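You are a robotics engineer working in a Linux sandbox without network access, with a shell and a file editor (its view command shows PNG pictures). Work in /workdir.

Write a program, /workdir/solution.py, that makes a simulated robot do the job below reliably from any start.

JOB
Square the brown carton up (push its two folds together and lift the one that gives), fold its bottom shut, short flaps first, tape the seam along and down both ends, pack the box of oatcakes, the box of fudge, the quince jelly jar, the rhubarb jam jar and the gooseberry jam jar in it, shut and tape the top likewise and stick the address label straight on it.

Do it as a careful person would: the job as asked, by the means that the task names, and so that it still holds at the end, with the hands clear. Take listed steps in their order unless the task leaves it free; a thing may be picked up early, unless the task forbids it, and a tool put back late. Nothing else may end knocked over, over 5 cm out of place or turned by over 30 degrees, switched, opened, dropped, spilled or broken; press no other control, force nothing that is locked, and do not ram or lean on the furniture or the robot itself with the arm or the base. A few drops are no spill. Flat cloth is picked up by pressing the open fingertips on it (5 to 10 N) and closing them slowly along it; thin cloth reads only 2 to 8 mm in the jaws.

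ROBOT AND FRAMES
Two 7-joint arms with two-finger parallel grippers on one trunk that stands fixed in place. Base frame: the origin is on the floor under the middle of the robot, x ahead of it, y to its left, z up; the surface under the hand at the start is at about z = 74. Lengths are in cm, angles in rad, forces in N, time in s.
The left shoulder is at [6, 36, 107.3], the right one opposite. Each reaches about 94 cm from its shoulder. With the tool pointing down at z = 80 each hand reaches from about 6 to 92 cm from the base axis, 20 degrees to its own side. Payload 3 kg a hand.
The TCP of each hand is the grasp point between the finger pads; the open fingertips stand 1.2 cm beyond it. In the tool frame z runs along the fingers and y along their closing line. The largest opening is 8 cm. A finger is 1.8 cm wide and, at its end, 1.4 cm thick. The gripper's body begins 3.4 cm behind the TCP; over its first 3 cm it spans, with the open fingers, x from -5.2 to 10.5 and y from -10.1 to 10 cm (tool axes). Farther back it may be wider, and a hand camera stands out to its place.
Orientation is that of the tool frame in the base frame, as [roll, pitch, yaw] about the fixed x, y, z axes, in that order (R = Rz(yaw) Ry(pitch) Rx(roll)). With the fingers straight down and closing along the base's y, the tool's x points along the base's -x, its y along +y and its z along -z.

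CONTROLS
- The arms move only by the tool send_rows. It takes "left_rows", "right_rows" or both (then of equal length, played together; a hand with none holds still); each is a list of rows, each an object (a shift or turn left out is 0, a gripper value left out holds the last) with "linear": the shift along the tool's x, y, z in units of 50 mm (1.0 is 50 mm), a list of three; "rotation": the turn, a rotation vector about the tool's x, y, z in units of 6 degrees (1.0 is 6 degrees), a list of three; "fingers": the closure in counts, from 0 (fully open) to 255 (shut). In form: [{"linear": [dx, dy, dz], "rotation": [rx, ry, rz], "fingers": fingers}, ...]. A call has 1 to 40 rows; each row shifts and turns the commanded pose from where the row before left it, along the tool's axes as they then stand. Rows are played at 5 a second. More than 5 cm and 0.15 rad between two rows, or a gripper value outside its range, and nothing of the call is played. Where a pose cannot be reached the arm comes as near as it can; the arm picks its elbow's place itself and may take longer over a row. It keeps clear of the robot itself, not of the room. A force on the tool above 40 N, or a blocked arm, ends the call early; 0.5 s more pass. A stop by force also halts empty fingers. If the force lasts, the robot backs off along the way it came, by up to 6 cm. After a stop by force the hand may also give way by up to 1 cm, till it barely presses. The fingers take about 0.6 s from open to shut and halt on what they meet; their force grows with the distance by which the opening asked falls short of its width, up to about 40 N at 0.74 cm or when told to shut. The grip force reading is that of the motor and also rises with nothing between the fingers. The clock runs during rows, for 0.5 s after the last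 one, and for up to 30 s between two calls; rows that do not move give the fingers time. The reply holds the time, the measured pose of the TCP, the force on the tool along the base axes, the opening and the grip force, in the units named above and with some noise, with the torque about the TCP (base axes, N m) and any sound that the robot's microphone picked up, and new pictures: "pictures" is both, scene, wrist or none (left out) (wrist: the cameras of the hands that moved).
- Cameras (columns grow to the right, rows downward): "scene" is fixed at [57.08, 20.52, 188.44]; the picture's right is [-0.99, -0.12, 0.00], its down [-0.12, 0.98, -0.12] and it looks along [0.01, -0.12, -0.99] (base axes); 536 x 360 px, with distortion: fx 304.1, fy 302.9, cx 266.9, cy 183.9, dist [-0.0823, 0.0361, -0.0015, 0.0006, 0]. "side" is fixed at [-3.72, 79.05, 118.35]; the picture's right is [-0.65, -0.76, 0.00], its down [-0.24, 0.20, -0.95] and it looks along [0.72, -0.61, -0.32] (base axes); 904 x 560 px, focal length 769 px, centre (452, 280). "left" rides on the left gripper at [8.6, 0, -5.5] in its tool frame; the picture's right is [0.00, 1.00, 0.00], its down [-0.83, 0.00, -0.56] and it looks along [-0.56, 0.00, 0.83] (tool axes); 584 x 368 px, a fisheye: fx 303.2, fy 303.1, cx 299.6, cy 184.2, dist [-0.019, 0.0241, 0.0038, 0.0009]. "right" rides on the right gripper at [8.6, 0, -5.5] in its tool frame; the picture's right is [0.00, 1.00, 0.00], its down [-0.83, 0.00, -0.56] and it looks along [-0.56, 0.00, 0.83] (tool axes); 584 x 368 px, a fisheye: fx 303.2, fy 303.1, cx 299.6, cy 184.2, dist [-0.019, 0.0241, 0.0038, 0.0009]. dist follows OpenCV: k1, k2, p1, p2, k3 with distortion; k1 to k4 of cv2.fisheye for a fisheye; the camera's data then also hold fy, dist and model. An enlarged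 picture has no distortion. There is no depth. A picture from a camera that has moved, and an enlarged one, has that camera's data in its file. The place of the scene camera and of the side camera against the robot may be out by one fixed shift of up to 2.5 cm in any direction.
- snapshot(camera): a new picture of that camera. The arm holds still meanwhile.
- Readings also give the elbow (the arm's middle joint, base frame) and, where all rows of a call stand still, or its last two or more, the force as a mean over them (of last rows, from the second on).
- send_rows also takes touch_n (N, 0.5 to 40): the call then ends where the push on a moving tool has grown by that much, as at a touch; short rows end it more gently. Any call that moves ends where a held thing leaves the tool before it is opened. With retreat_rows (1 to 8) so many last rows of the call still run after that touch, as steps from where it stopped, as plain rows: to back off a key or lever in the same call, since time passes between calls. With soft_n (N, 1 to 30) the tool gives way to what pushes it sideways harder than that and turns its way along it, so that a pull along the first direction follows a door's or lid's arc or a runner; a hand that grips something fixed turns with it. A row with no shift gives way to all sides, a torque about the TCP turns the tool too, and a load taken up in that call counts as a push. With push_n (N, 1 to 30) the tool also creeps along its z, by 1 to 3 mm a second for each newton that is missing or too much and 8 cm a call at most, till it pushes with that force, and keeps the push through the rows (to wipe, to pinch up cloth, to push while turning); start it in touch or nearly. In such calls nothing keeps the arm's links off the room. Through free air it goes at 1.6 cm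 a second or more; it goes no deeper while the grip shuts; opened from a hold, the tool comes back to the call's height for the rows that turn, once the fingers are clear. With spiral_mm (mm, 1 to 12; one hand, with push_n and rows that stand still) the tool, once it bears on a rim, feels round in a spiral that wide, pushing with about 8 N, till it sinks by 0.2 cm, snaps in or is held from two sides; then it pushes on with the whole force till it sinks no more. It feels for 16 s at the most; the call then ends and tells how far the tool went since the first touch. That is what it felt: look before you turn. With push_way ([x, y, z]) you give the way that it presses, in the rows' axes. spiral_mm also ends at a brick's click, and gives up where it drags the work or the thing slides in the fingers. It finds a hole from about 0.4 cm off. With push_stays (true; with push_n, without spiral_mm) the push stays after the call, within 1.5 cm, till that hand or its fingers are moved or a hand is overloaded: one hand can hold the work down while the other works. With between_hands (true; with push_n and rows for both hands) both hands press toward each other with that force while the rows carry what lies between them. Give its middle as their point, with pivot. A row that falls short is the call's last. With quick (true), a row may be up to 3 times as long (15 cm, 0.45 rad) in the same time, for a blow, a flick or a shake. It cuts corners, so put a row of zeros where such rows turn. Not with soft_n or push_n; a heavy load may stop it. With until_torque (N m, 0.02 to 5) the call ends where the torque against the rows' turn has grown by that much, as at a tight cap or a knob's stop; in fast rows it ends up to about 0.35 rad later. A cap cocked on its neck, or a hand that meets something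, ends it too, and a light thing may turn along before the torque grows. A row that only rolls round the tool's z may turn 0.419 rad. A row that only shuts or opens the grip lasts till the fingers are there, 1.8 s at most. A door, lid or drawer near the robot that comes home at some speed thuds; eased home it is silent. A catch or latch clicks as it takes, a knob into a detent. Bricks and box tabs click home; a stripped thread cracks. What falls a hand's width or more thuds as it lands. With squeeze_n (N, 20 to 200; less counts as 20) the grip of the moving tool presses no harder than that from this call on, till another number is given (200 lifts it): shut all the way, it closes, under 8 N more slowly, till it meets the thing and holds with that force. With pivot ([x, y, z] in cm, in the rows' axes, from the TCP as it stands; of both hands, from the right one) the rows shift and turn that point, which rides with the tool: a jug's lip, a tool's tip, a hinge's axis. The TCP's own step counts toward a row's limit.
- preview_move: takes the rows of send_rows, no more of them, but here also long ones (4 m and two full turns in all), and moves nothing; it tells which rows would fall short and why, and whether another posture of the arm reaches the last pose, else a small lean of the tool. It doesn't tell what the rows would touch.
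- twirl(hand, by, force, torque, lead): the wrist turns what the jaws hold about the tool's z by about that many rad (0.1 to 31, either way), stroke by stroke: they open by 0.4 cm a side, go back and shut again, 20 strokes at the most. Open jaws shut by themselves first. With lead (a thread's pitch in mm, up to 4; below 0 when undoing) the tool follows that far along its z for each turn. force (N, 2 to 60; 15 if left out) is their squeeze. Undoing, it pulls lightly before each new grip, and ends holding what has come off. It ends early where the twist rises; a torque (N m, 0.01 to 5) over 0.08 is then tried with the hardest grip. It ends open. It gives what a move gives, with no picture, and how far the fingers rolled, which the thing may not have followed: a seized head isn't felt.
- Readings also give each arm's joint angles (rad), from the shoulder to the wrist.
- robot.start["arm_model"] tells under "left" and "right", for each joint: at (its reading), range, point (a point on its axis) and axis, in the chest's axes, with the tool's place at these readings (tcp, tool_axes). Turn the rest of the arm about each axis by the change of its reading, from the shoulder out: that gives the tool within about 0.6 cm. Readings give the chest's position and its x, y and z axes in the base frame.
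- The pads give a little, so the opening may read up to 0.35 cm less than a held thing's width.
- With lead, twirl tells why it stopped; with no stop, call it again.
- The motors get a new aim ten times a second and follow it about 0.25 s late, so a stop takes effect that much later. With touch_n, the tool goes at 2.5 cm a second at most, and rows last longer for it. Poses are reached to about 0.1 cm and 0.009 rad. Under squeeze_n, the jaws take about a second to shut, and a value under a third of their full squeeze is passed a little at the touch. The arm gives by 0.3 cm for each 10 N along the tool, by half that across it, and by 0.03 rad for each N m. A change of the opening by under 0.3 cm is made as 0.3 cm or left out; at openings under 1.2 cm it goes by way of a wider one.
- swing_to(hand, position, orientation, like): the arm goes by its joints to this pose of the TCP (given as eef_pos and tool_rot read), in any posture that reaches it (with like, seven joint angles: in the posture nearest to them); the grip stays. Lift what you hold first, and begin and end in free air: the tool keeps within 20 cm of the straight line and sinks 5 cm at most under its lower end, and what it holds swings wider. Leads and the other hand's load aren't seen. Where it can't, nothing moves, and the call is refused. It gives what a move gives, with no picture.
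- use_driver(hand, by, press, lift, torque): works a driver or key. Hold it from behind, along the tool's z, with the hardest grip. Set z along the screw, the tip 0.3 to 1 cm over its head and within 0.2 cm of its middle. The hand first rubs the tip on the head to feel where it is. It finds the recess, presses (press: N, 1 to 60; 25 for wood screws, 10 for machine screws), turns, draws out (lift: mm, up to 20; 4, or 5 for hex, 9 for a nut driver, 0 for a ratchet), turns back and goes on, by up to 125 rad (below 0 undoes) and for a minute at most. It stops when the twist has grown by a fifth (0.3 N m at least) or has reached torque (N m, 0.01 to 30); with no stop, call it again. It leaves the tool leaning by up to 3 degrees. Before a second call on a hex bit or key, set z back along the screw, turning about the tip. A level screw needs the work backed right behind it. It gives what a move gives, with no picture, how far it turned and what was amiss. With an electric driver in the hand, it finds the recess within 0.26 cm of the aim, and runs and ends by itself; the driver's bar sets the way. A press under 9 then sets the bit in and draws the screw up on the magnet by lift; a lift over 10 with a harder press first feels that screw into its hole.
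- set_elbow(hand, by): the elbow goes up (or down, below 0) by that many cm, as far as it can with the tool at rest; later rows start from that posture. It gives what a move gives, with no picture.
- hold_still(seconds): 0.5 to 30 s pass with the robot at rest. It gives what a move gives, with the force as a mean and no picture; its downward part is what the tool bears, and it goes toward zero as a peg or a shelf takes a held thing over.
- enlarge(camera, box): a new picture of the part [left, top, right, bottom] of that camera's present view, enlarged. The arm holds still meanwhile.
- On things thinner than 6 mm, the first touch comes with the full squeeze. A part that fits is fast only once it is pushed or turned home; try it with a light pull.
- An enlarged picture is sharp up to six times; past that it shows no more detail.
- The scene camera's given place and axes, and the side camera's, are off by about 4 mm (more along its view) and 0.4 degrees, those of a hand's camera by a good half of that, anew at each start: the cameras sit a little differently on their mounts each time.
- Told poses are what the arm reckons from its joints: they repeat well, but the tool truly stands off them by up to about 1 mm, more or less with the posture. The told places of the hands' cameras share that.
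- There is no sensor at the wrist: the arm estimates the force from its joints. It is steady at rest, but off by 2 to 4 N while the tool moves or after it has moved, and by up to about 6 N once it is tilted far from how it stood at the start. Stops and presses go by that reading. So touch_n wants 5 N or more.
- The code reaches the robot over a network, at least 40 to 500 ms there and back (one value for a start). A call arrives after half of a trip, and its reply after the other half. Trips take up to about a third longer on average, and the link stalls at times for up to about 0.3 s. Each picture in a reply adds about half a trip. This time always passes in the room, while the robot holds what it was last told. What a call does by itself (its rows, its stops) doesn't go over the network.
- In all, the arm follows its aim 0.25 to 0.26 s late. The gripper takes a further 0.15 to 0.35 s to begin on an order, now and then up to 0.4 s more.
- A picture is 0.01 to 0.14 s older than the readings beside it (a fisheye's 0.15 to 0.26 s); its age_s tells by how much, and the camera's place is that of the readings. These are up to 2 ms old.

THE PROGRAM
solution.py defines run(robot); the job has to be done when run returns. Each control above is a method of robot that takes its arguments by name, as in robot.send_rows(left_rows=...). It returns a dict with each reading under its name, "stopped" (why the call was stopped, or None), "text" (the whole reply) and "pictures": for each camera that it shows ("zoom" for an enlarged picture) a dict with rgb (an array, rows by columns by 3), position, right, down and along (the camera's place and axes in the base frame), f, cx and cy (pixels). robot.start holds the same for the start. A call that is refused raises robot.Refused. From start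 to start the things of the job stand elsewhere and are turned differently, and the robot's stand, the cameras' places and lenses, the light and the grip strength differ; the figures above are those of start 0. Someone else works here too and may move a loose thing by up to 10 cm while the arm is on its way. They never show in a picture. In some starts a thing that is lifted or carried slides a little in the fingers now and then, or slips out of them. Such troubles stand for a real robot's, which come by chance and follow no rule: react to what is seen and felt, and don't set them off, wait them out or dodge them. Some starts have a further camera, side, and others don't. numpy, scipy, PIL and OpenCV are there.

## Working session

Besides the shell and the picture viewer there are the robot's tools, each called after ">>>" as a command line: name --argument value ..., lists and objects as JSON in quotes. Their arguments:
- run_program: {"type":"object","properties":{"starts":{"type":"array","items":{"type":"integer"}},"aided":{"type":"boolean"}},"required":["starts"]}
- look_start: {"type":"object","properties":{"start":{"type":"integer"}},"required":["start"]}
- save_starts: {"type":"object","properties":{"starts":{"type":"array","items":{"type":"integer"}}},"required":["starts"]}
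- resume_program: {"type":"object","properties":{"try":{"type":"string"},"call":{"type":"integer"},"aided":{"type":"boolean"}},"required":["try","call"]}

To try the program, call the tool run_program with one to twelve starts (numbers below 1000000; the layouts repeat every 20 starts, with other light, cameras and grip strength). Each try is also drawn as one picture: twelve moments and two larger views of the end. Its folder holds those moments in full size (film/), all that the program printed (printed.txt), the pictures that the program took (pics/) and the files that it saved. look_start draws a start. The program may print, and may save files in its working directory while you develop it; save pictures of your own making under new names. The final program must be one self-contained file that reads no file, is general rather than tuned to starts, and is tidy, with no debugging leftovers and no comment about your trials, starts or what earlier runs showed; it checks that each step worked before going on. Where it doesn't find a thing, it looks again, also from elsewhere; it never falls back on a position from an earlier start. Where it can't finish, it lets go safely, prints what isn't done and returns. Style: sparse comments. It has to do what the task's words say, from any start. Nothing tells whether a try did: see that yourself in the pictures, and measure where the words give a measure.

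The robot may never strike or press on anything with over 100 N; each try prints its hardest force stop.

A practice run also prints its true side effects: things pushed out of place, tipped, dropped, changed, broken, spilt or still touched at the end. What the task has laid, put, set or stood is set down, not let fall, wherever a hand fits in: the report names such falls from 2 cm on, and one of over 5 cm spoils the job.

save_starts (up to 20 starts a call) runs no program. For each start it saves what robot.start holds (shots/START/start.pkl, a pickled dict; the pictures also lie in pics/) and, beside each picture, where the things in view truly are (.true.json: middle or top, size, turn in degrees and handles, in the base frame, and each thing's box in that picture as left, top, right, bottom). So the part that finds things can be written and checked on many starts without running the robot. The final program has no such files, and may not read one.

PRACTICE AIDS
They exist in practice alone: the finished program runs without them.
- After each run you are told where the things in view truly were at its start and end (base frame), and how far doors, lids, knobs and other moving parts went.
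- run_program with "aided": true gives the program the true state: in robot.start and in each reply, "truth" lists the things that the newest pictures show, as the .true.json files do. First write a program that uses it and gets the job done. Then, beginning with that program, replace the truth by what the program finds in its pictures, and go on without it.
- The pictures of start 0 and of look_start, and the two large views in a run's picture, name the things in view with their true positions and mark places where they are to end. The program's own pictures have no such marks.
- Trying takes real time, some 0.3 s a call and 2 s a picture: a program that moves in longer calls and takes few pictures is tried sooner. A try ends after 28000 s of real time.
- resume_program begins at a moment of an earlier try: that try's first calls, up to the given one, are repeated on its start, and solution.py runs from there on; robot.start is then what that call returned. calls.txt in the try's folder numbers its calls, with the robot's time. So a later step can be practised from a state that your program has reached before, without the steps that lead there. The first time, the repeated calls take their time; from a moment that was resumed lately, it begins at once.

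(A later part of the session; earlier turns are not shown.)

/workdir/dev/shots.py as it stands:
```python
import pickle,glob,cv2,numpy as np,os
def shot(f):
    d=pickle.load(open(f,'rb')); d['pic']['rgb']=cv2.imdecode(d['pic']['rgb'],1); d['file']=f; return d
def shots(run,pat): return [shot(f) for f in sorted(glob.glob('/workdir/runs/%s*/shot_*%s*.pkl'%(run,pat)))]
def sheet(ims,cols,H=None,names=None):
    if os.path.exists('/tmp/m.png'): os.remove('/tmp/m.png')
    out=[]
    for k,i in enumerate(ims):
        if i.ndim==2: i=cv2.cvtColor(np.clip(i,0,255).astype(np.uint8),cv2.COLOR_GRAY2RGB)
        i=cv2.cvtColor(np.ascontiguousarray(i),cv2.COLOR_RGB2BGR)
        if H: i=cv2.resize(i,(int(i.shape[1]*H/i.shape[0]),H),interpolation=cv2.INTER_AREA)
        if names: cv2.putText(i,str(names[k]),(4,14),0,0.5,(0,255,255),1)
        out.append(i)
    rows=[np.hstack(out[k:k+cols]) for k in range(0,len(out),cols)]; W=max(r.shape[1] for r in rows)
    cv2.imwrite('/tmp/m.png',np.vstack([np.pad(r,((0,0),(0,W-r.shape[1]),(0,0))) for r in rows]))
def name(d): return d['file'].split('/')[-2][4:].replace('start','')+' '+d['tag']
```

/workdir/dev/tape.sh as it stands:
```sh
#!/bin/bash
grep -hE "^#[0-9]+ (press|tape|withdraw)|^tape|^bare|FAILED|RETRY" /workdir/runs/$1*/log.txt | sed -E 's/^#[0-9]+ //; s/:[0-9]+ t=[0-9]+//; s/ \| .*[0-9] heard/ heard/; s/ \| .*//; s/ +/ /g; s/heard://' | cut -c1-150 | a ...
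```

>>> resume_program --try "runs/065_start34" --call 108 --aided true

```text
start 34: the program ran to its end; ended at 285 s after 53 calls; force stops 0; side effects: none; picture: runs/068_start34/film.png
truly, at the start (base frame, cm): brown carton middle [45.4, 5.7, 74.2], turned -90.0 degrees; box of oatcakes middle [45.3, 44.0, 77.4], turned -11.0 degrees; brown carton inside top [41.2, 5.7, 81.3], turned -90.0 degrees; box of fudge middle [50.5, 34.0, 77.1], turned -11.0 degrees; quince jelly jar middle [39.2, 25.3, 77.5], turned -11.0 degrees; rhubarb jam jar middle [48.2, 24.6, 77.5], turned -11.0 degrees; gooseberry jam jar middle [40.9, 34.2, 77.5], turned -11.0 degrees; address label middle [48.9, -44.3, 81.5], turned -90.0 degrees; preserves tray middle [45.4, 33.8, 74.5], turned -11.0 degrees; brown carton back wall middle [45.5, -8.3, 75.1], turned to 178.0 degrees (shut 90.0, open 0.0); brown carton back top flap middle [53.8, -8.3, 75.1], turned to 0.0 degrees (shut 90.0, open 0.0); brown carton back bottom flap middle [37.1, -8.3, 75.1], turned to 0.0 degrees (shut 90.0, open 0.0); brown carton right bottom flap middle [37.5, -11.3, 74.4], turned to -0.0 degrees (shut 90.0, open 0.0); brown carton front top flap middle [53.8, 5.7, 74.2], turned to 0.0 degrees (shut 90.0, open 0.0); brown carton left wall middle [45.5, 8.7, 74.8], turned to 2.0 degrees (shut 90.0, open 0.0); brown carton left top flap middle [53.4, 8.7, 74.8], turned to 0.0 degrees (shut 90.0, open 0.0)
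truly, at the end (base frame, cm): brown carton middle [51.0, 12.9, 85.9], turned 175.0 degrees; box of oatcakes middle [45.3, 44.0, 77.4], turned -11.0 degrees; brown carton inside top [50.4, 5.8, 90.1], turned 175.0 degrees; box of fudge middle [50.5, 34.0, 77.1], turned -11.0 degrees; quince jelly jar middle [39.2, 25.3, 77.5], turned -11.0 degrees; rhubarb jam jar middle [48.2, 24.6, 77.5], turned -11.0 degrees; gooseberry jam jar middle [40.9, 34.2, 77.5], turned -11.0 degrees; address label middle [48.9, -44.3, 81.5], turned -90.0 degrees; brown carton left bottom flap middle [56.7, 5.4, 90.3], turned to 90.0 degrees (shut 90.0, open 0.0); brown carton right bottom flap middle [43.5, 6.2, 90.3], turned to 90.0 degrees (shut 90.0, open 0.0); brown carton back bottom flap middle [49.5, 2.2, 90.7], turned to 90.3 degrees (shut 90.0, open 0.0); brown carton front bottom flap middle [50.7, 9.4, 90.7], turned to 90.3 degrees (shut 90.0, open 0.0); brown carton left wall middle [60.2, 4.9, 85.9], turned to 87.2 degrees (shut 90.0, open 0.0); brown carton right wall middle [39.9, 6.6, 85.9], turned to 87.2 degrees (shut 90.0, open 0.0); brown carton back wall middle [49.2, -1.3, 85.9], turned to 92.8 degrees (shut 90.0, open 0.0); brown carton left top flap middle [60.2, 4.9, 77.9], turned to 0.2 degrees (shut 90.0, open 0.0)
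truly, parts that move: brown carton back wall turns from 90 (shut) to 0 (open) degrees: 178 at the start, 92.7 to 178 on the way, 92.8 at the end; brown carton back top flap turns from 90 (shut) to 0 (open) degrees: 0 at the start, -0.1 to 4.6 on the way, 1.5 at the end; brown carton back bottom flap turns from 90 (shut) to 0 (open) degrees: 0 at the start, -1.5 to 90.3 on the way, 90.3 at the end; brown carton right bottom flap turns from 90 (shut) to 0 (open) degrees: -0 at the start, -0.1 to 103.4 on the way, 90 at the end; brown carton front top flap turns from 90 (shut) to 0 (open) degrees: 0 at the start, -0.8 to 2.9 on the way, 1.1 at the end; brown carton left wall turns from 90 (shut) to 0 (open) degrees: 2 at the start, 2 to 87.3 on the way, 87.2 at the end; brown carton left top flap turns from 90 (shut) to 0 (open) degrees: 0 at the start, 0 to 0.2 on the way, 0.2 at the end; brown carton front bottom flap turns from 90 (shut) to 0 (open) degrees: 0 at the start, -1.5 to 90.3 on the way, 90.3 at the end
```

```bash
cd /workdir; dev/tape.sh 068; cd dev; python3 -c "
from shots import *
S=shots('068','bare')[-2:]; sheet([s['pic']['rgb'] for s in S],2,300,[name(s) for s in S])"
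```

```text
tape R[ 58.5 -12.1 112.5] F[ 3 -2 -3] w2.18               tape R[ 59.9 -8.3 112.5] F[ 1 -4 -2] w2.18                tape R[ 62.6 3.4 105.2] F[ 2 -3 -2] w2.18                 
press R[ 62. 3.4 105.2] F[ 3 -2 -3] w2.18                 press R[ 61.7 3.5 105.2] F[ 2 -2 -3] w2.18                press R[ 61.4 3.5 105.1] F[ 4 -3 -3] w2.18                
press                                                     press R[ 61.1 3.5 105.2] F[ 6 -3 -3] w2.18                press R[ 60.8 3.5 105.2] F[ 7 -3 -4] w2.21  rip           
tape R[ 60.1 3.6 110.4] F[ 4 -3 -2] w2.22  rip            press R[ 57.1 3.9 110.6] F[ 4 -2 4] w2.18  rip            press R[ 54.7 4. 110.6] F[ 5 -3 4] w2.18  rip             
press R[ 52.4 4.2 110.6] F[ 5 -4 4] w2.18  rip            tape L[ 51.2 26. 102.2] F[-3 -3 -4] w7.94                 press R[ 49.5 4.4 110.6] F[ 4 -2 6] w2.18  rip            
press R[ 46.2 4.7 110.5] F[ 5 -2 5] w2.18  rip            press R[ 42.4 5. 110.3] F[ 6 -3 6] w2.18  rip             press R[ 37.9 5.3 109.7] F[ 4 -2 4] w2.18  rip, rip       
press R[ 32.8 5.8 108.8] F[ 4 -2 6] w2.18  rip            tape R[20.9 6.8 98.9] F[ 3 -2 -2] w2.18 j4:0.11           tape L[55.2 5.3 93.4] F[0 0 0] w7.94                      
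tape L[55.2 5.3 92.2] F[-4 0 10] w7.94                    press R[21.7 6.6 98.9] F[ 0 -3 -3] w2.18                  press R[22. 6.6 99. ] F[ 0 -2 -3] w2.18                   
press R[22.1 6.6 99. ] F[-2 -3 -2] w2.18                  press R[22.3 6.6 98.9] F[-4 -2 -2] w2.18  rip             tape R[22.5 6.6 97.3] F[-3 -2 0] w2.22  rip               
press R[22.6 6.6 96.1] F[-1 -2 -1] w2.23  rip             tape R[ 25.8 6.4 100. ] F[ 2 -3 -3] w2.26                 tape R[ 28.4 6.1 102. ] F[ 0 -2 -4] w2.26                 
tape R[ 29.8 6. 103. ] F[-2 -2 -3] w2.29  snap            tape R[ 30.1 5.9 112.5] F[ 1 -1 -4] w2.21                 tape L[ 56.8 27.2 106.5] F[ 0 -3 -4] w7.94                
withdraw R[ 28.6 6. 112.6] F[ 3 -2 -3] w2.20              withdraw R[ 28.6 6. 112.2] F[ 2 -2 -2] w2.20              withdraw R[ 56.6 -12.2 113.4] F[ 1 -3 -3] w2.18           
tape [0.59 0.54 0.44 0.45 0.37 0.33 0.86 0.66 0.67 0.69 0.69 0.68 0.66 0.64 0.61 0.61 0.65 0.75]bare 0                                                    
```

View /tmp/m.png

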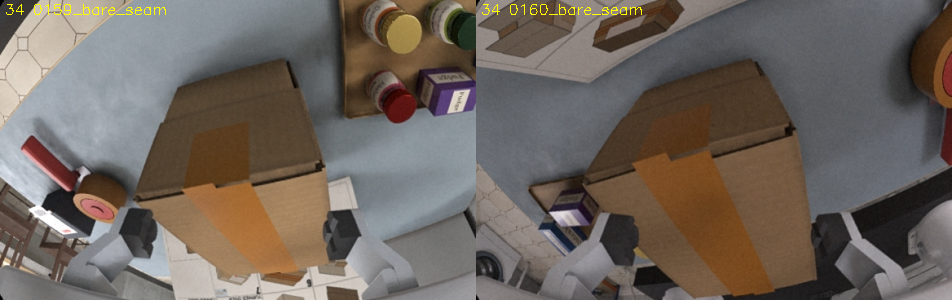

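```bash
cd /workdir && ls && wc -l src/*.py dev/*.py
```

```text
dev
pics
runs
shots
solution.py
src
start0
   221 src/core.py
   828 src/job.py
   362 src/sight.py
     7 dev/build.py
   130 dev/harness.py
   299 dev/job_ctx3.py
   646 dev/job_ctx5.py
    20 dev/kin.py
   195 dev/lib.py
    15 dev/lib_t.py
    13 dev/mont.py
    19 dev/plan.py
    16 dev/shots.py
    43 dev/smoke.py
    20 dev/stand.py
     7 dev/truths.py
    13 dev/vis.py
     1 dev/whole.py
  2855 total
```

```bash
cd /workdir && cat src/core.py
```

```text
"""Erect, tape, pack, close and label a carton with two arms. Lengths in cm, angles in degrees."""
import math
from collections import Counter
from contextlib import suppress

import cv2
import numpy as np
from scipy.spatial.transform import Rotation

X, Y, Z = np.eye(3)
SIDE = {"left": 1, "right": -1}
TABLE = 74.0
OPEN, SHUT = 8.0, 0.0
DESCENT = 2.2  # per row at most, which keeps an unforeseen contact mild


class Trouble(Exception):
    """A step did not work."""


class Slip(Trouble):
    """The held thing left the fingers."""


def vec(*values):
    return np.array(values, float)


def unit(v):
    return np.asarray(v, float) / np.linalg.norm(v)


def sin(angle):
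    return math.sin(math.radians(angle))


def cos(angle):
    return math.cos(math.radians(angle))


def way(heading):
    return vec(cos(heading), sin(heading), 0)


def wrap(angle, period=360):
    return (angle + period / 2) % period - period / 2


def turned(vector):
    return Rotation.from_rotvec(vector).as_matrix()


def rotvec(matrix):
    return Rotation.from_matrix(matrix).as_rotvec()


def rot(axis, angle):
    return turned(unit(axis) * math.radians(angle))


def frame(z, x):
    z = unit(z)
    x = unit(x - z * (x @ z))
    return np.column_stack([x, np.cross(z, x), z])


def leaning(out, tilt=0.0):
    """Tool axes: fingers down, camera towards `out`, the wrist leaning that way by `tilt`."""
    return frame(-Z * cos(tilt) - out * sin(tilt), out * cos(tilt) - Z * sin(tilt))


def placed(point, axes, spot, opening=None):
    """The pose that puts `spot` (tool frame) at `point`."""
    return point - axes @ spot, axes, opening


class Chain:
    """Kinematics of one arm, used to choose postures that are far from the joint limits."""

    def __init__(self, model, chest):
        self.rest = vec(*model["at"])
        self.low, self.high = np.array(model["range"]).T
        self.points = np.array(model["point"]) + chest
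        self.axes = np.array([unit(a) for a in model["axis"]])
        self.tcp = vec(*model["tcp"]) + chest
        u, _, v = np.linalg.svd(np.array(model["tool_axes"]).T)
        self.tool = u @ v
        self.skew = [np.cross(np.eye(3), a) for a in self.axes]

    def forward(self, q):
        turn, shift = np.eye(3), np.zeros(3)
        points, axes = np.empty((7, 3)), np.empty((7, 3))
        for i, (angle, k) in enumerate(zip(q - self.rest, self.skew)):
            points[i], axes[i] = turn @ self.points[i] + shift, turn @ self.axes[i]
            turn = turn @ (np.eye(3) + math.sin(angle) * k + (1 - math.cos(angle)) * k @ k)
            shift = points[i] - turn @ self.points[i]
        return turn @ self.tcp + shift, turn @ self.tool, points, axes

    def solve(self, position, axes, q):
        middle, half = (self.low + self.high) / 2, (self.high - self.low) / 2
        for i in range(60):
            p, r, points, joints = self.forward(q)
            miss = np.r_[(position - p) / 30, rotvec(axes @ r.T)]
            jacobian = np.r_[np.cross(joints, p - points).T / 30, joints.T]
            inverse = jacobian.T @ np.linalg.inv(jacobian @ jacobian.T + 1e-3 * np.eye(6))
            change = inverse @ miss
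            if i < 48:
                strain = ((q - middle) / half) ** 5
                strain[2] += 0.15 * q[2]
                change -= 0.5 * (np.eye(7) - inverse @ jacobian) @ strain
            q = np.clip(q + change * min(1, 0.4 / (np.abs(change).max() + 1e-9)), self.low, self.high)
        return 100 * np.abs(miss).max() + (((q - middle) / half) ** 6).sum() / 6 + 0.075 * q[2] ** 2, q

    def posture(self, position, axes):
        """Elbow-up joint angles for a pose."""
        wrist = position - 21 * axes[:, 2] - self.points[0]
        azimuth = math.atan2(wrist[1], wrist[0]) * np.sign(self.axes[0][2])
        seeds = [vec(azimuth, 0.2, 0, 2.2, j5, 1.0, j7) for j5, j7 in ((0, 0.5), (0, -2), (1.5, -1), (-1.5, -1))]
        return min((self.solve(position, axes, q) for q in seeds), key=lambda found: found[0])[1]


class Arms:
    """The robot's controls in terms of poses: (position, tool axes, opening or None)."""

    def __init__(self, robot):
        self.robot = robot
        self.state = robot.start
        self.heard = Counter()
        self.chains = {h: Chain(robot.start["arm_model"][h], vec(*robot.start["chest position"])) for h in SIDE}
        self.aim = {h: self.pose(h) for h in SIDE}

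    def pose(self, hand):
        axes = Rotation.from_euler("xyz", self.state[hand + "_tool_rot"]).as_matrix()
        return vec(*self.state[hand + "_eef_pos"]), axes

    def force(self, hand):
        return vec(*self.state[hand + "_ft_force"])

    def width(self, hand):
        return self.state[hand + "_width"]

    def note(self, reply):
        self.state = reply
        for line in reply["text"].splitlines():
            if line.startswith("heard:"):
                self.heard.update(line[6:].replace(",", " ").split())
        return reply

    @staticmethod
    def trouble(reply):
        return (Slip if "left the tool" in reply["stopped"] else Trouble)(reply["stopped"])

    def astray(self, hand):
        (position, axes), (aimed, aimed_axes) = self.pose(hand), self.aim[hand]
        return np.linalg.norm(position - aimed) > 2.2 or np.linalg.norm(rotvec(axes.T @ aimed_axes)) > 0.15

    def rows(self, paths, step, turn):
        rows, trail = {h: [] for h in paths}, {h: [self.aim[h]] for h in paths}
        for poses in zip(*paths.values()):
            count = 1
            for hand, (position, axes, _) in zip(paths, poses):
                p, r = trail[hand][-1]
                need = max(np.linalg.norm(position - p) / step, (p - position)[2] / DESCENT, np.linalg.norm(rotvec(r.T @ axes)) / turn)
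                count = max(count, math.ceil(need - 1e-6))
            for hand, (position, axes, opening) in zip(paths, poses):
                p, r = trail[hand][-1]
                shift, twist = (position - p) / count, rotvec(r.T @ axes) / count
                for _ in range(count):
                    row = {"linear": list(r.T @ shift / 5), "rotation": list(twist / math.radians(6))}
                    if opening is not None:
                        row["fingers"] = int(round(255 * (1 - min(max(opening, 0), OPEN) / OPEN)))
                    p, r = p + shift, r @ turned(twist)
                    rows[hand].append(row)
                    trail[hand].append((p, r))
        return rows, trail

    def move(self, paths, step=3.5, turn=0.14, **options):
        """Go straight through the poses given for each hand. True if a touch ended the move."""
        rows, trail = self.rows(paths, step, turn)
        total = len(next(iter(rows.values())))
        for first in range(0, total, 40):
            reply = self.note(self.robot.send_rows(**{h + "_rows": rows[h][first:first + 40] for h in rows}, **options))
            if reply["stopped"]:
                for hand in paths:
                    self.aim[hand] = self.pose(hand)
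                if "touch_n" in options and not any(w in reply["stopped"] for w in ("passed its limit", "left the tool")):
                    return True
                raise self.trouble(reply)
            for hand in paths:
                self.aim[hand] = trail[hand][min(first + 40, total)]
            if any(self.astray(hand) for hand in paths):
                self.aim.update({hand: self.pose(hand) for hand in paths})
                raise Trouble("a hand did not get where it was sent")
        return False

    def go(self, hand, *poses, **options):
        return self.move({hand: poses}, **options)

    def shifted(self, hand, shift, opening=None):
        return self.aim[hand][0] + shift, self.aim[hand][1], opening

    def grip(self, hand, opening, **options):
        self.go(hand, *[self.shifted(hand, 0, opening)] * 2, **options)
        return self.width(hand)

    def swing(self, hand, pose):
        """A move through free air that also resets the arm's posture; by rows where the arm finds no such way."""
        position, axes = pose[:2]
        target = {"position": list(position), "orientation": list(Rotation.from_matrix(axes).as_euler("xyz")),
                  "like": list(self.chains[hand].posture(position, axes))}
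        for share in (0.25, 0.35, 0.5, 1):
            try:
                reply = self.note(self.robot.swing_to(hand=hand, **target))
            except self.robot.Refused:
                p, r = self.aim[hand]
                self.go(hand, (p + (position - p) * share, r @ turned(rotvec(r.T @ axes) * share), None))
                continue
            self.aim[hand] = self.pose(hand)
            if reply["stopped"]:
                raise self.trouble(reply)
            return
```

```bash
cd /workdir && cat src/sight.py
```

```text
# The table as a map with cells of half a centimetre.
CELL = 0.5
MAP = np.stack(np.meshgrid(np.arange(15, 110, CELL), np.arange(-85, 85, CELL), [0.0], indexing="ij"), -1)[:, :, 0]


def ramp(value, start, end):
    return np.clip((value - start) / (end - start), 0, 1)


def blur(image, sigma):
    return cv2.GaussianBlur(image.astype(np.float32), (0, 0), sigma)


class View:
    """A hand camera's picture without distortion, its colours taken relative to the table's."""
    LENS = np.array([[290.0, 0, 400], [0, 290.0, 230], [0, 0, 1]])

    def __init__(self, picture, cast=(0.0, 0.0), fingers=False):
        self.eye = vec(*picture["position"])
        self.axes = np.array([picture[k] for k in ("right", "down", "along")], float)
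        lens = np.array([[picture["f"], 0, picture["cx"]], [0, picture.get("fy", picture["f"]), picture["cy"]], [0, 0, 1]])
        model = cv2.fisheye if picture.get("model") == "fisheye" else cv2
        maps = model.initUndistortRectifyMap(lens, vec(*picture.get("dist", [0] * 4)), np.eye(3), self.LENS,
                                             (800, 430 if fingers else 315), cv2.CV_32FC1)
        rgb = picture["rgb"].astype(np.float32)
        self.known = cv2.remap(np.ones(rgb.shape[:2], np.float32), *maps, cv2.INTER_LINEAR) > 0.99
        r, g, b = np.log(cv2.remap(blur(rgb, 0.7), *maps, cv2.INTER_LINEAR, borderMode=cv2.BORDER_REPLICATE) + 6).transpose(2, 0, 1)
        self.warm, self.green, self.light = r - b - cast[0], g - (r + b) / 2 - cast[1], (r + g + b) / 3

    def project(self, points):
        seen = (points - self.eye) @ (self.LENS @ self.axes).T
        return np.clip(seen[..., :2] / np.maximum(seen[..., 2:], 1e-3), -3000, 3000)

    def ground(self, layer, height):
        """The layer as it would lie on the map at that height; NaN where it is not seen."""
        at = self.project(MAP + Z * height).astype(np.float32)
        layer = np.where(self.known, blur(layer, 1), np.nan).astype(np.float32)
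        return cv2.remap(layer, at[..., 0], at[..., 1], cv2.INTER_NEAREST, borderValue=np.nan)

    def outline(self, solids):
        """Mask of the convex solids and the part of the picture that it covers."""
        at = self.project(solids)
        size = self.known.shape[::-1]
        low = np.clip(at.min((0, 1)) - 8, 0, np.subtract(size, 1)).astype(int)
        high = np.clip(at.max((0, 1)) + 9, low + 1, size).astype(int)
        mask = np.zeros((high - low)[::-1], np.uint8)
        for corners in ((at - low) * 16).astype(np.int32):
            cv2.fillConvexPoly(mask, cv2.convexHull(corners), 1, cv2.LINE_8, 4)
        return mask, (slice(low[1], high[1]), slice(low[0], high[0]))

    def hide(self, solids):
        solids = solids[((solids - self.eye) @ self.axes[2]).min(1) > 3]
        if len(solids):
            mask, part = self.outline(solids)
            self.known[part] &= mask == 0

    def stripe(self, point, across):
        """How much warmer the colour is about the point than beside the width of the tape."""
        offsets = vec(-1.5, -1, -0.5, 0.5, 1, 1.5, -5, -4.4, -3.8, 3.8, 4.4, 5)
        at = self.project(point + across * offsets[:, None]).astype(np.float32)
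        warm = cv2.remap(np.where(self.known, self.warm, np.nan), at[None, :, 0], at[None, :, 1], cv2.INTER_NEAREST, borderValue=np.nan)[0]
        return np.nan_to_num(np.median(warm[:6]) - np.median(warm[6:]))

    # How much each pixel looks like a material, from 0 to 1.

    def hue(self, angle, spread, least, full):
        warm = self.warm - 0.15
        off = np.abs(wrap(np.degrees(np.arctan2(self.green, warm)) - angle))
        return ramp(off, spread * 1.3, spread * 0.7) * ramp(np.hypot(warm, self.green), least, full)

    def table(self):
        return ramp(np.hypot(self.warm, self.green * 2), 0.12, 0.06)

    def card(self):
        return ramp(self.warm, 0.12, 0.5) * ramp(np.abs(self.green - 0.07 * self.warm), 0.13, 0.06)

    def red(self):
        return self.hue(-24, 12, 0.2, 0.7)

    def deep_red(self):
        return self.red() * ramp(self.warm - 0.62 * cv2.dilate(self.warm * self.red(), np.ones((15, 15))), 0, 0.3)

    def gold(self):
        return self.hue(19, 7.5, 0.1, 0.3)

    def leaf(self):
        return ramp(self.green - 0.4 * np.abs(self.warm), 0.06, 0.2)

    def purple(self):
        return self.hue(-123, 30, 0.1, 0.25)

    def blue(self):
        return self.hue(182, 20, 0.3, 0.55)

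    def paper(self):
        light = cv2.morphologyEx(self.light, cv2.MORPH_CLOSE, np.ones((7, 7)))
        brightest = cv2.dilate(blur(light, 2), np.ones((41, 41)))
        return ramp(light - brightest, -0.55, -0.15) * ramp(np.hypot(self.warm - 0.15, self.green), 0.4, 0.25)


def overlay(views, colour, height):
    """The mean of what the views show at each cell of the map."""
    layers = np.array([v.ground(colour(v), height) for v in views])
    return np.nansum(layers, 0) / np.maximum(np.isfinite(layers).sum(0), 1)


def table_cast(picture):
    """The table is the bluest large surface in front of the robot."""
    view = View(picture)
    area = (MAP[..., 0] > 45) & (MAP[..., 0] < 72) & (np.abs(MAP[..., 1]) < 55)
    colours = np.array([view.ground(layer, TABLE)[area] for layer in (view.warm, view.green)]).T
    colours = colours[np.isfinite(colours[:, 0])]
    low, high = np.percentile(colours[:, 0], [8, 28])
    return np.median(colours[(colours[:, 0] >= low) & (colours[:, 0] <= high)], 0)


def table_edge(views):
    share = overlay(views, View.table, TABLE)[:, np.abs(MAP[0, :, 1]) < 50].mean(1)
    rise = [share[i:i + 6].mean() - share[max(i - 6, 0):i].mean() - 0.5 * share[:i].mean() for i in range(1, 100)]
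    return MAP[1 + int(np.argmax(rise)), 0, 0]


# Shapes are arrays of convex solids, each given by its corners.

def block(low, high):
    return np.array([[(x, y, z) for x in (low[0], high[0]) for y in (low[1], high[1]) for z in (low[2], high[2])]], float)


def drum(radius, bottom, top, x=0.0, y=0.0):
    return np.array([[vec(x, y, z) + way(a) * radius for a in range(0, 360, 20) for z in (bottom, top)]])


def join(*shapes):
    most = max(s.shape[1] for s in shapes)
    return np.concatenate([s[:, np.arange(most) % s.shape[1]] for s in shapes])


def posed(shape, x, y, heading, z=0.0):
    c, s = cos(heading), sin(heading)
    return shape @ np.array([[c, s, 0], [-s, c, 0], [0, 0, 1]]) + (x, y, z)


def carton_shape(corner, upper, lower):
    """The standing carton about its middle; upper and lower are the angles of the flaps: far, left, near, right."""
    slant = way(corner) * 7
    corners = [X * 10 - slant, X * 10 + slant, slant - X * 10, -slant - X * 10]
    plates = []
    for i in range(4):
        a, b = corners[i], corners[(i + 1) % 4]
        run = (b - a) / (20 if i % 2 else 14)
        out = vec(run[1], -run[0], 0)
        plates.append((a - Z * 4.8, b - a, Z * 9.6, out * 0.35))
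        for up, angle in ((Z, upper[i]), (-Z, lower[i])):
            plates.append((a + run * 0.25 + up * (4.8 if i % 2 else 4.45), b - a - run * 0.5,
                           (up * cos(angle) - out * sin(angle)) * 7, (out * cos(angle) + up * sin(angle)) * 0.35))
    return np.c_[np.ones(8), block((0, 0, 0), (1, 1, 1))[0]] @ np.array(plates)


STRAIGHT, CLOSED = (0,) * 4, (90,) * 4


def lying_shape(corner):
    """The open carton on its long wall, its openings along x."""
    return carton_shape(corner, STRAIGHT, STRAIGHT) @ np.array([-Y, Z, -X]) + Z * (TABLE + 0.35 + 7 * sin(corner))


class Fit:
    """The values for which a shape's outline best matches a colour in the views."""

    def __init__(self, views, colour, shape, guesses, spreads, scales=(0, 5, 2), stiff=0.0):
        self.views, self.shape = views, shape
        self.colours = [colour(v).astype(np.float32) for v in views]
        self.values, spreads = None, vec(*spreads)
        self.random = np.random.default_rng(0)
        for scale in scales:
            if scale:
                layers = [self.contrast(v, c, scale) for v, c in zip(views, self.colours)]
            else:
                layers = [(c - 0.2 - 0.8 * v.table() * (1 - c)) * v.known for v, c in zip(views, self.colours)]
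            if self.values is None:
                self.values = first = vec(*max(guesses, key=lambda guess: self.score(layers, guess)))

            def merit(values):
                return self.score(layers, values) - (scale or 10) * np.sum(stiff * np.abs(values - first))
            self.climb(merit, np.diag(spreads * (scale or 10) / 10)[spreads > 0])
        self.merit = self.score(layers, self.values)
        self.measure()

    @staticmethod
    def contrast(view, colour, scale):
        weight = view.known.astype(np.float32)
        return (colour - blur(colour * weight, scale) / np.maximum(blur(weight, scale), 1e-3)) * weight

    def score(self, layers, values):
        solids = self.shape(*values)
        outlines = [view.outline(solids) for view in self.views]
        return sum(float((layer[part] * mask).sum()) for layer, (mask, part) in zip(layers, outlines))

    def climb(self, merit, basis):
        """An evolution strategy: the cloud of trial values moves to its best members and takes their shape."""
        size, best = len(basis), (merit(self.values), self.values)
        middle, spread = np.zeros(size), np.eye(size)
        for _ in range(4 + size):
            trials = self.random.multivariate_normal(middle, spread, 8 + 4 * size)
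            merits = np.array([merit(self.values + t @ basis) for t in trials])
            elite = trials[np.argsort(-merits)[:2 + size]]
            best = max(best, (merits.max(), self.values + elite[0] @ basis), key=lambda pair: pair[0])
            spread = 0.4 * spread + 0.6 * (elite - middle).T @ (elite - middle) / len(elite)
            middle = elite.mean(0)
        last = self.values + middle @ basis
        self.values = last if merit(last) >= best[0] else best[1]

    def measure(self):
        """Shares of the colour within and around the outline, and of bare table within it."""
        sums = np.zeros(5)
        for view, colour in zip(self.views, self.colours):
            mask, part = view.outline(self.shape(*self.values))
            inner = cv2.erode(mask, np.ones((3, 3))) * view.known[part]
            rim = (cv2.dilate(mask, np.ones((15, 15))) - cv2.dilate(mask, np.ones((5, 5)))) * view.known[part]
            sums += [inner.sum(), rim.sum(), (colour[part] * inner).sum(), (colour[part] * rim).sum(), (view.table()[part] * inner).sum()]
        self.pixels = sums[0]
        self.inside, self.around, self.bare = sums[2:] / np.maximum(sums[[0, 1, 0]], 1)


def within(point, reach):
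    return np.linalg.norm(MAP[..., :2] - point[:2], axis=-1) < reach


def seek(layer, size, allowed, fit, good):
    """Try the fit where patches of that size stand out on the map; None if it is nowhere good."""
    patch, surround = (cv2.blur(layer.astype(np.float32), (int(s / CELL) | 1,) * 2) for s in (size, 2.2 * size))
    merit = np.where(allowed, blur(patch - 0.7 * surround, 1), 0)
    for _ in range(3):
        if merit.max() < 0.1:
            break
        spot = MAP[np.unravel_index(np.argmax(merit), merit.shape)]
        found = fit(*spot[:2])
        if good(found):
            return found
        merit[within(spot, size)] = 0
    return None


def find_flat(views, allowed):
    flat = lying_shape(2)

    def fit(x, y):
        guesses = [(x, y + dy, a) for dy in (-6, -3, 0, 3, 6) for a in range(-40, 41, 10)]
        return Fit(views, View.card, lambda *pose: posed(flat, *pose), guesses, (1.5, 1.5, 5))
    layer = overlay(views, lambda v: v.card() * ramp(v.warm, 0.76, 0.68), TABLE + 0.8)
    return seek(layer, 22, allowed, fit, lambda f: f.inside > 0.9 and f.around < 0.35)


# The tape gun's red hub and handle, about the middle of the roll.
GUN = join(drum(3.7, 5.1, 5.4), block((-19, -3.75, 1.15), (-5.8, -1.65, 4.65)))


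def find_gun(views, allowed):
    def fit(x, y):
        guesses = [(x, y, a) for a in range(-180, 180, 6)]
        return Fit(views, View.red, lambda *pose: posed(GUN, *pose, TABLE), guesses, (0.8, 0.8, 3))
    return seek(overlay(views, View.red, TABLE + 5.3), 6.5, allowed, fit, lambda f: f.inside > 0.8 and f.around < 0.15)


def handle_in_grip(view, position, axes):
    """The front end of the gun's handle in the tool frame, and its pivot about the pads, from how wide it looks."""
    eye, (_, down, along) = (view.eye - position) @ axes, view.axes @ axes
    focal, (column, middle) = view.LENS[0, 0], view.LENS[:2, 2].astype(int)

    def ray(row):
        return along + down * (row - middle) / focal
    red = cv2.morphologyEx(((view.green < -0.1) & (view.warm > 0.3)).astype(np.uint8), cv2.MORPH_OPEN, np.ones((5, 5)))
    parts = cv2.connectedComponents(red)[1]
    handle = parts == 1 + np.bincount(parts[200:290, column - 15:column + 30].ravel(), minlength=2)[1:].argmax()
    points = [eye + ray(row) * 2.1 * focal / handle[row].sum() for row in range(150, 300, 4) if handle[row].sum() > 30]
    if len(points) < 15:
        raise Slip("the tape gun is not in the fingers as it should be")
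    dx, dz, x, z = cv2.fitLine(np.float32(points)[:, ::2].copy(), cv2.DIST_L1, 0, 0.01, 0.01).ravel()
    normal = vec(-dz, 0, dx) * np.sign(dx)
    centre = int(np.nonzero(handle[200:290])[1].mean())
    last = ray(290 + np.argmax(np.r_[view.green[290:, centre - 10:centre + 10].mean(1), 0] > -0.04))
    end = eye + last * ((vec(x, 0, z) - eye) @ normal - 0.5) / (last @ normal)
    return end * (1, 0, 1), math.degrees(math.asin(normal[0]))


LABEL, LABEL_HEIGHT = block((-5.7, -3.8, 0), (5.7, 3.8, 0)), 81.5


def find_label(views, allowed):
    def fit(x, y):
        guesses = [(x + dx, y, a) for dx in (-2, -1, 0, 1, 2) for a in range(-45, 46, 9)]
        return Fit(views, View.paper, lambda *pose: posed(LABEL, *pose, LABEL_HEIGHT), guesses, (0.8, 0.8, 4), (10, 5, 2))
    light = overlay(views, lambda v: v.light, LABEL_HEIGHT)
    standing_out = ramp(light - cv2.morphologyEx(light, cv2.MORPH_OPEN, np.ones((21, 21))), 0.2, 0.9)
    layer = standing_out * overlay(views, View.paper, LABEL_HEIGHT)
    return seek(layer, 8, allowed, fit, lambda f: f.inside > 0.75 and f.around < 0.35)


class Item:
    """A box, known by the colour around its top, or a jar, known by its lid."""

    def __init__(self, name, tint, height, length=None):
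        self.name, self.tint, self.height, self.length = name, tint, height, length
        self.pose, self.packed = None, False

    def shape(self, extent):
        """The extent is how far the colour shows down a box's sides, or out to a lid's rim."""
        if self.length:
            return block((-self.length / 2, -2, self.height - np.clip(extent, 1.5, self.height)), (self.length / 2, 2, self.height))
        return drum(extent, self.height - 0.8, self.height)

    def colour(self, view):
        colour = cv2.morphologyEx(self.tint(view).astype(np.float32), cv2.MORPH_OPEN, np.ones((3, 3)))
        if self.length:
            size = int(min(1500 / (view.eye[2] - 80), 120)) | 1
            joined = cv2.morphologyEx(((colour > 0.5) & view.known).astype(np.uint8), cv2.MORPH_CLOSE, np.ones((size, size)))
            for contour in cv2.findContours(joined, cv2.RETR_EXTERNAL, cv2.CHAIN_APPROX_SIMPLE)[0]:
                cv2.fillConvexPoly(colour, cv2.convexHull(contour), 1.0)
        return colour

    def find(self, views, allowed, floor=74.4):
        def fit(x, y):
            turns = range(0, 180, 12) if self.length else [0]
            guesses = [(x + dx, y + dy, a, extent) for dx in (-1, 0, 1) for dy in (-1, 0, 1) for a in turns
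                       for extent in ((2, 4, 5.5) if self.length else (1.9,))]
            return Fit(views, self.colour, lambda x, y, heading, extent: posed(self.shape(extent), x, y, heading, floor),
                       guesses, (0.6, 0.6, 5, 1) if self.length else (0.6, 0.6, 0, 0.1), (8, 4, 2))
        return seek(overlay(views, self.colour, floor + self.height - 0.5), 5 if self.length else 3.5, allowed, fit,
                    lambda f: f.inside > 0.75 and f.around < 0.3 and (self.length or 1.4 < f.values[3] < 2.4))


def the_items():
    return [Item("box of oatcakes", View.blue, 6.0, 10.0), Item("box of fudge", View.purple, 5.5, 7.5),
            Item("quince jelly jar", View.gold, 6.2), Item("rhubarb jam jar", View.deep_red, 6.2),
            Item("gooseberry jam jar", View.leaf, 6.2)]


def footprint(solids, margin=0.0):
    cells = np.zeros(MAP.shape[:2], np.uint8)
    for corners in ((solids[..., :2] - MAP[0, 0, :2]) / CELL * 16).astype(np.int32):
        cv2.fillConvexPoly(cells, cv2.convexHull(corners[:, ::-1].copy()), 1, cv2.LINE_8, 4)
    return distances(cells) <= margin


def distances(cells):
    return cv2.distanceTransform((cells == 0).astype(np.uint8), cv2.DIST_L2, cv2.DIST_MASK_PRECISE) * CELL


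def lookup(layer, points):
    at = np.clip(np.round((points[..., :2] - MAP[0, 0, :2]) / CELL).astype(int), 0, np.subtract(MAP.shape[:2], 1))
    return layer[at[..., 0], at[..., 1]]


def occupied(views, edge, carton):
    """Cells where no view shows the table or the flat carton, and those of them that show neither wood nor tape gun."""
    def shows(colour):
        return np.nan_to_num([v.ground(colour(v), TABLE) for v in views]).max(0) > 0.5

    def solid(cells):
        return cv2.morphologyEx(cells.astype(np.uint8), cv2.MORPH_OPEN, np.ones((3, 3))) > 0
    taken = solid(~shows(View.table) & (MAP[..., 0] > edge + 1) & ~footprint(carton, 1.0))
    return taken, solid(taken & ~shows(lambda v: ramp(v.warm, 0.3, 0.4)))
```

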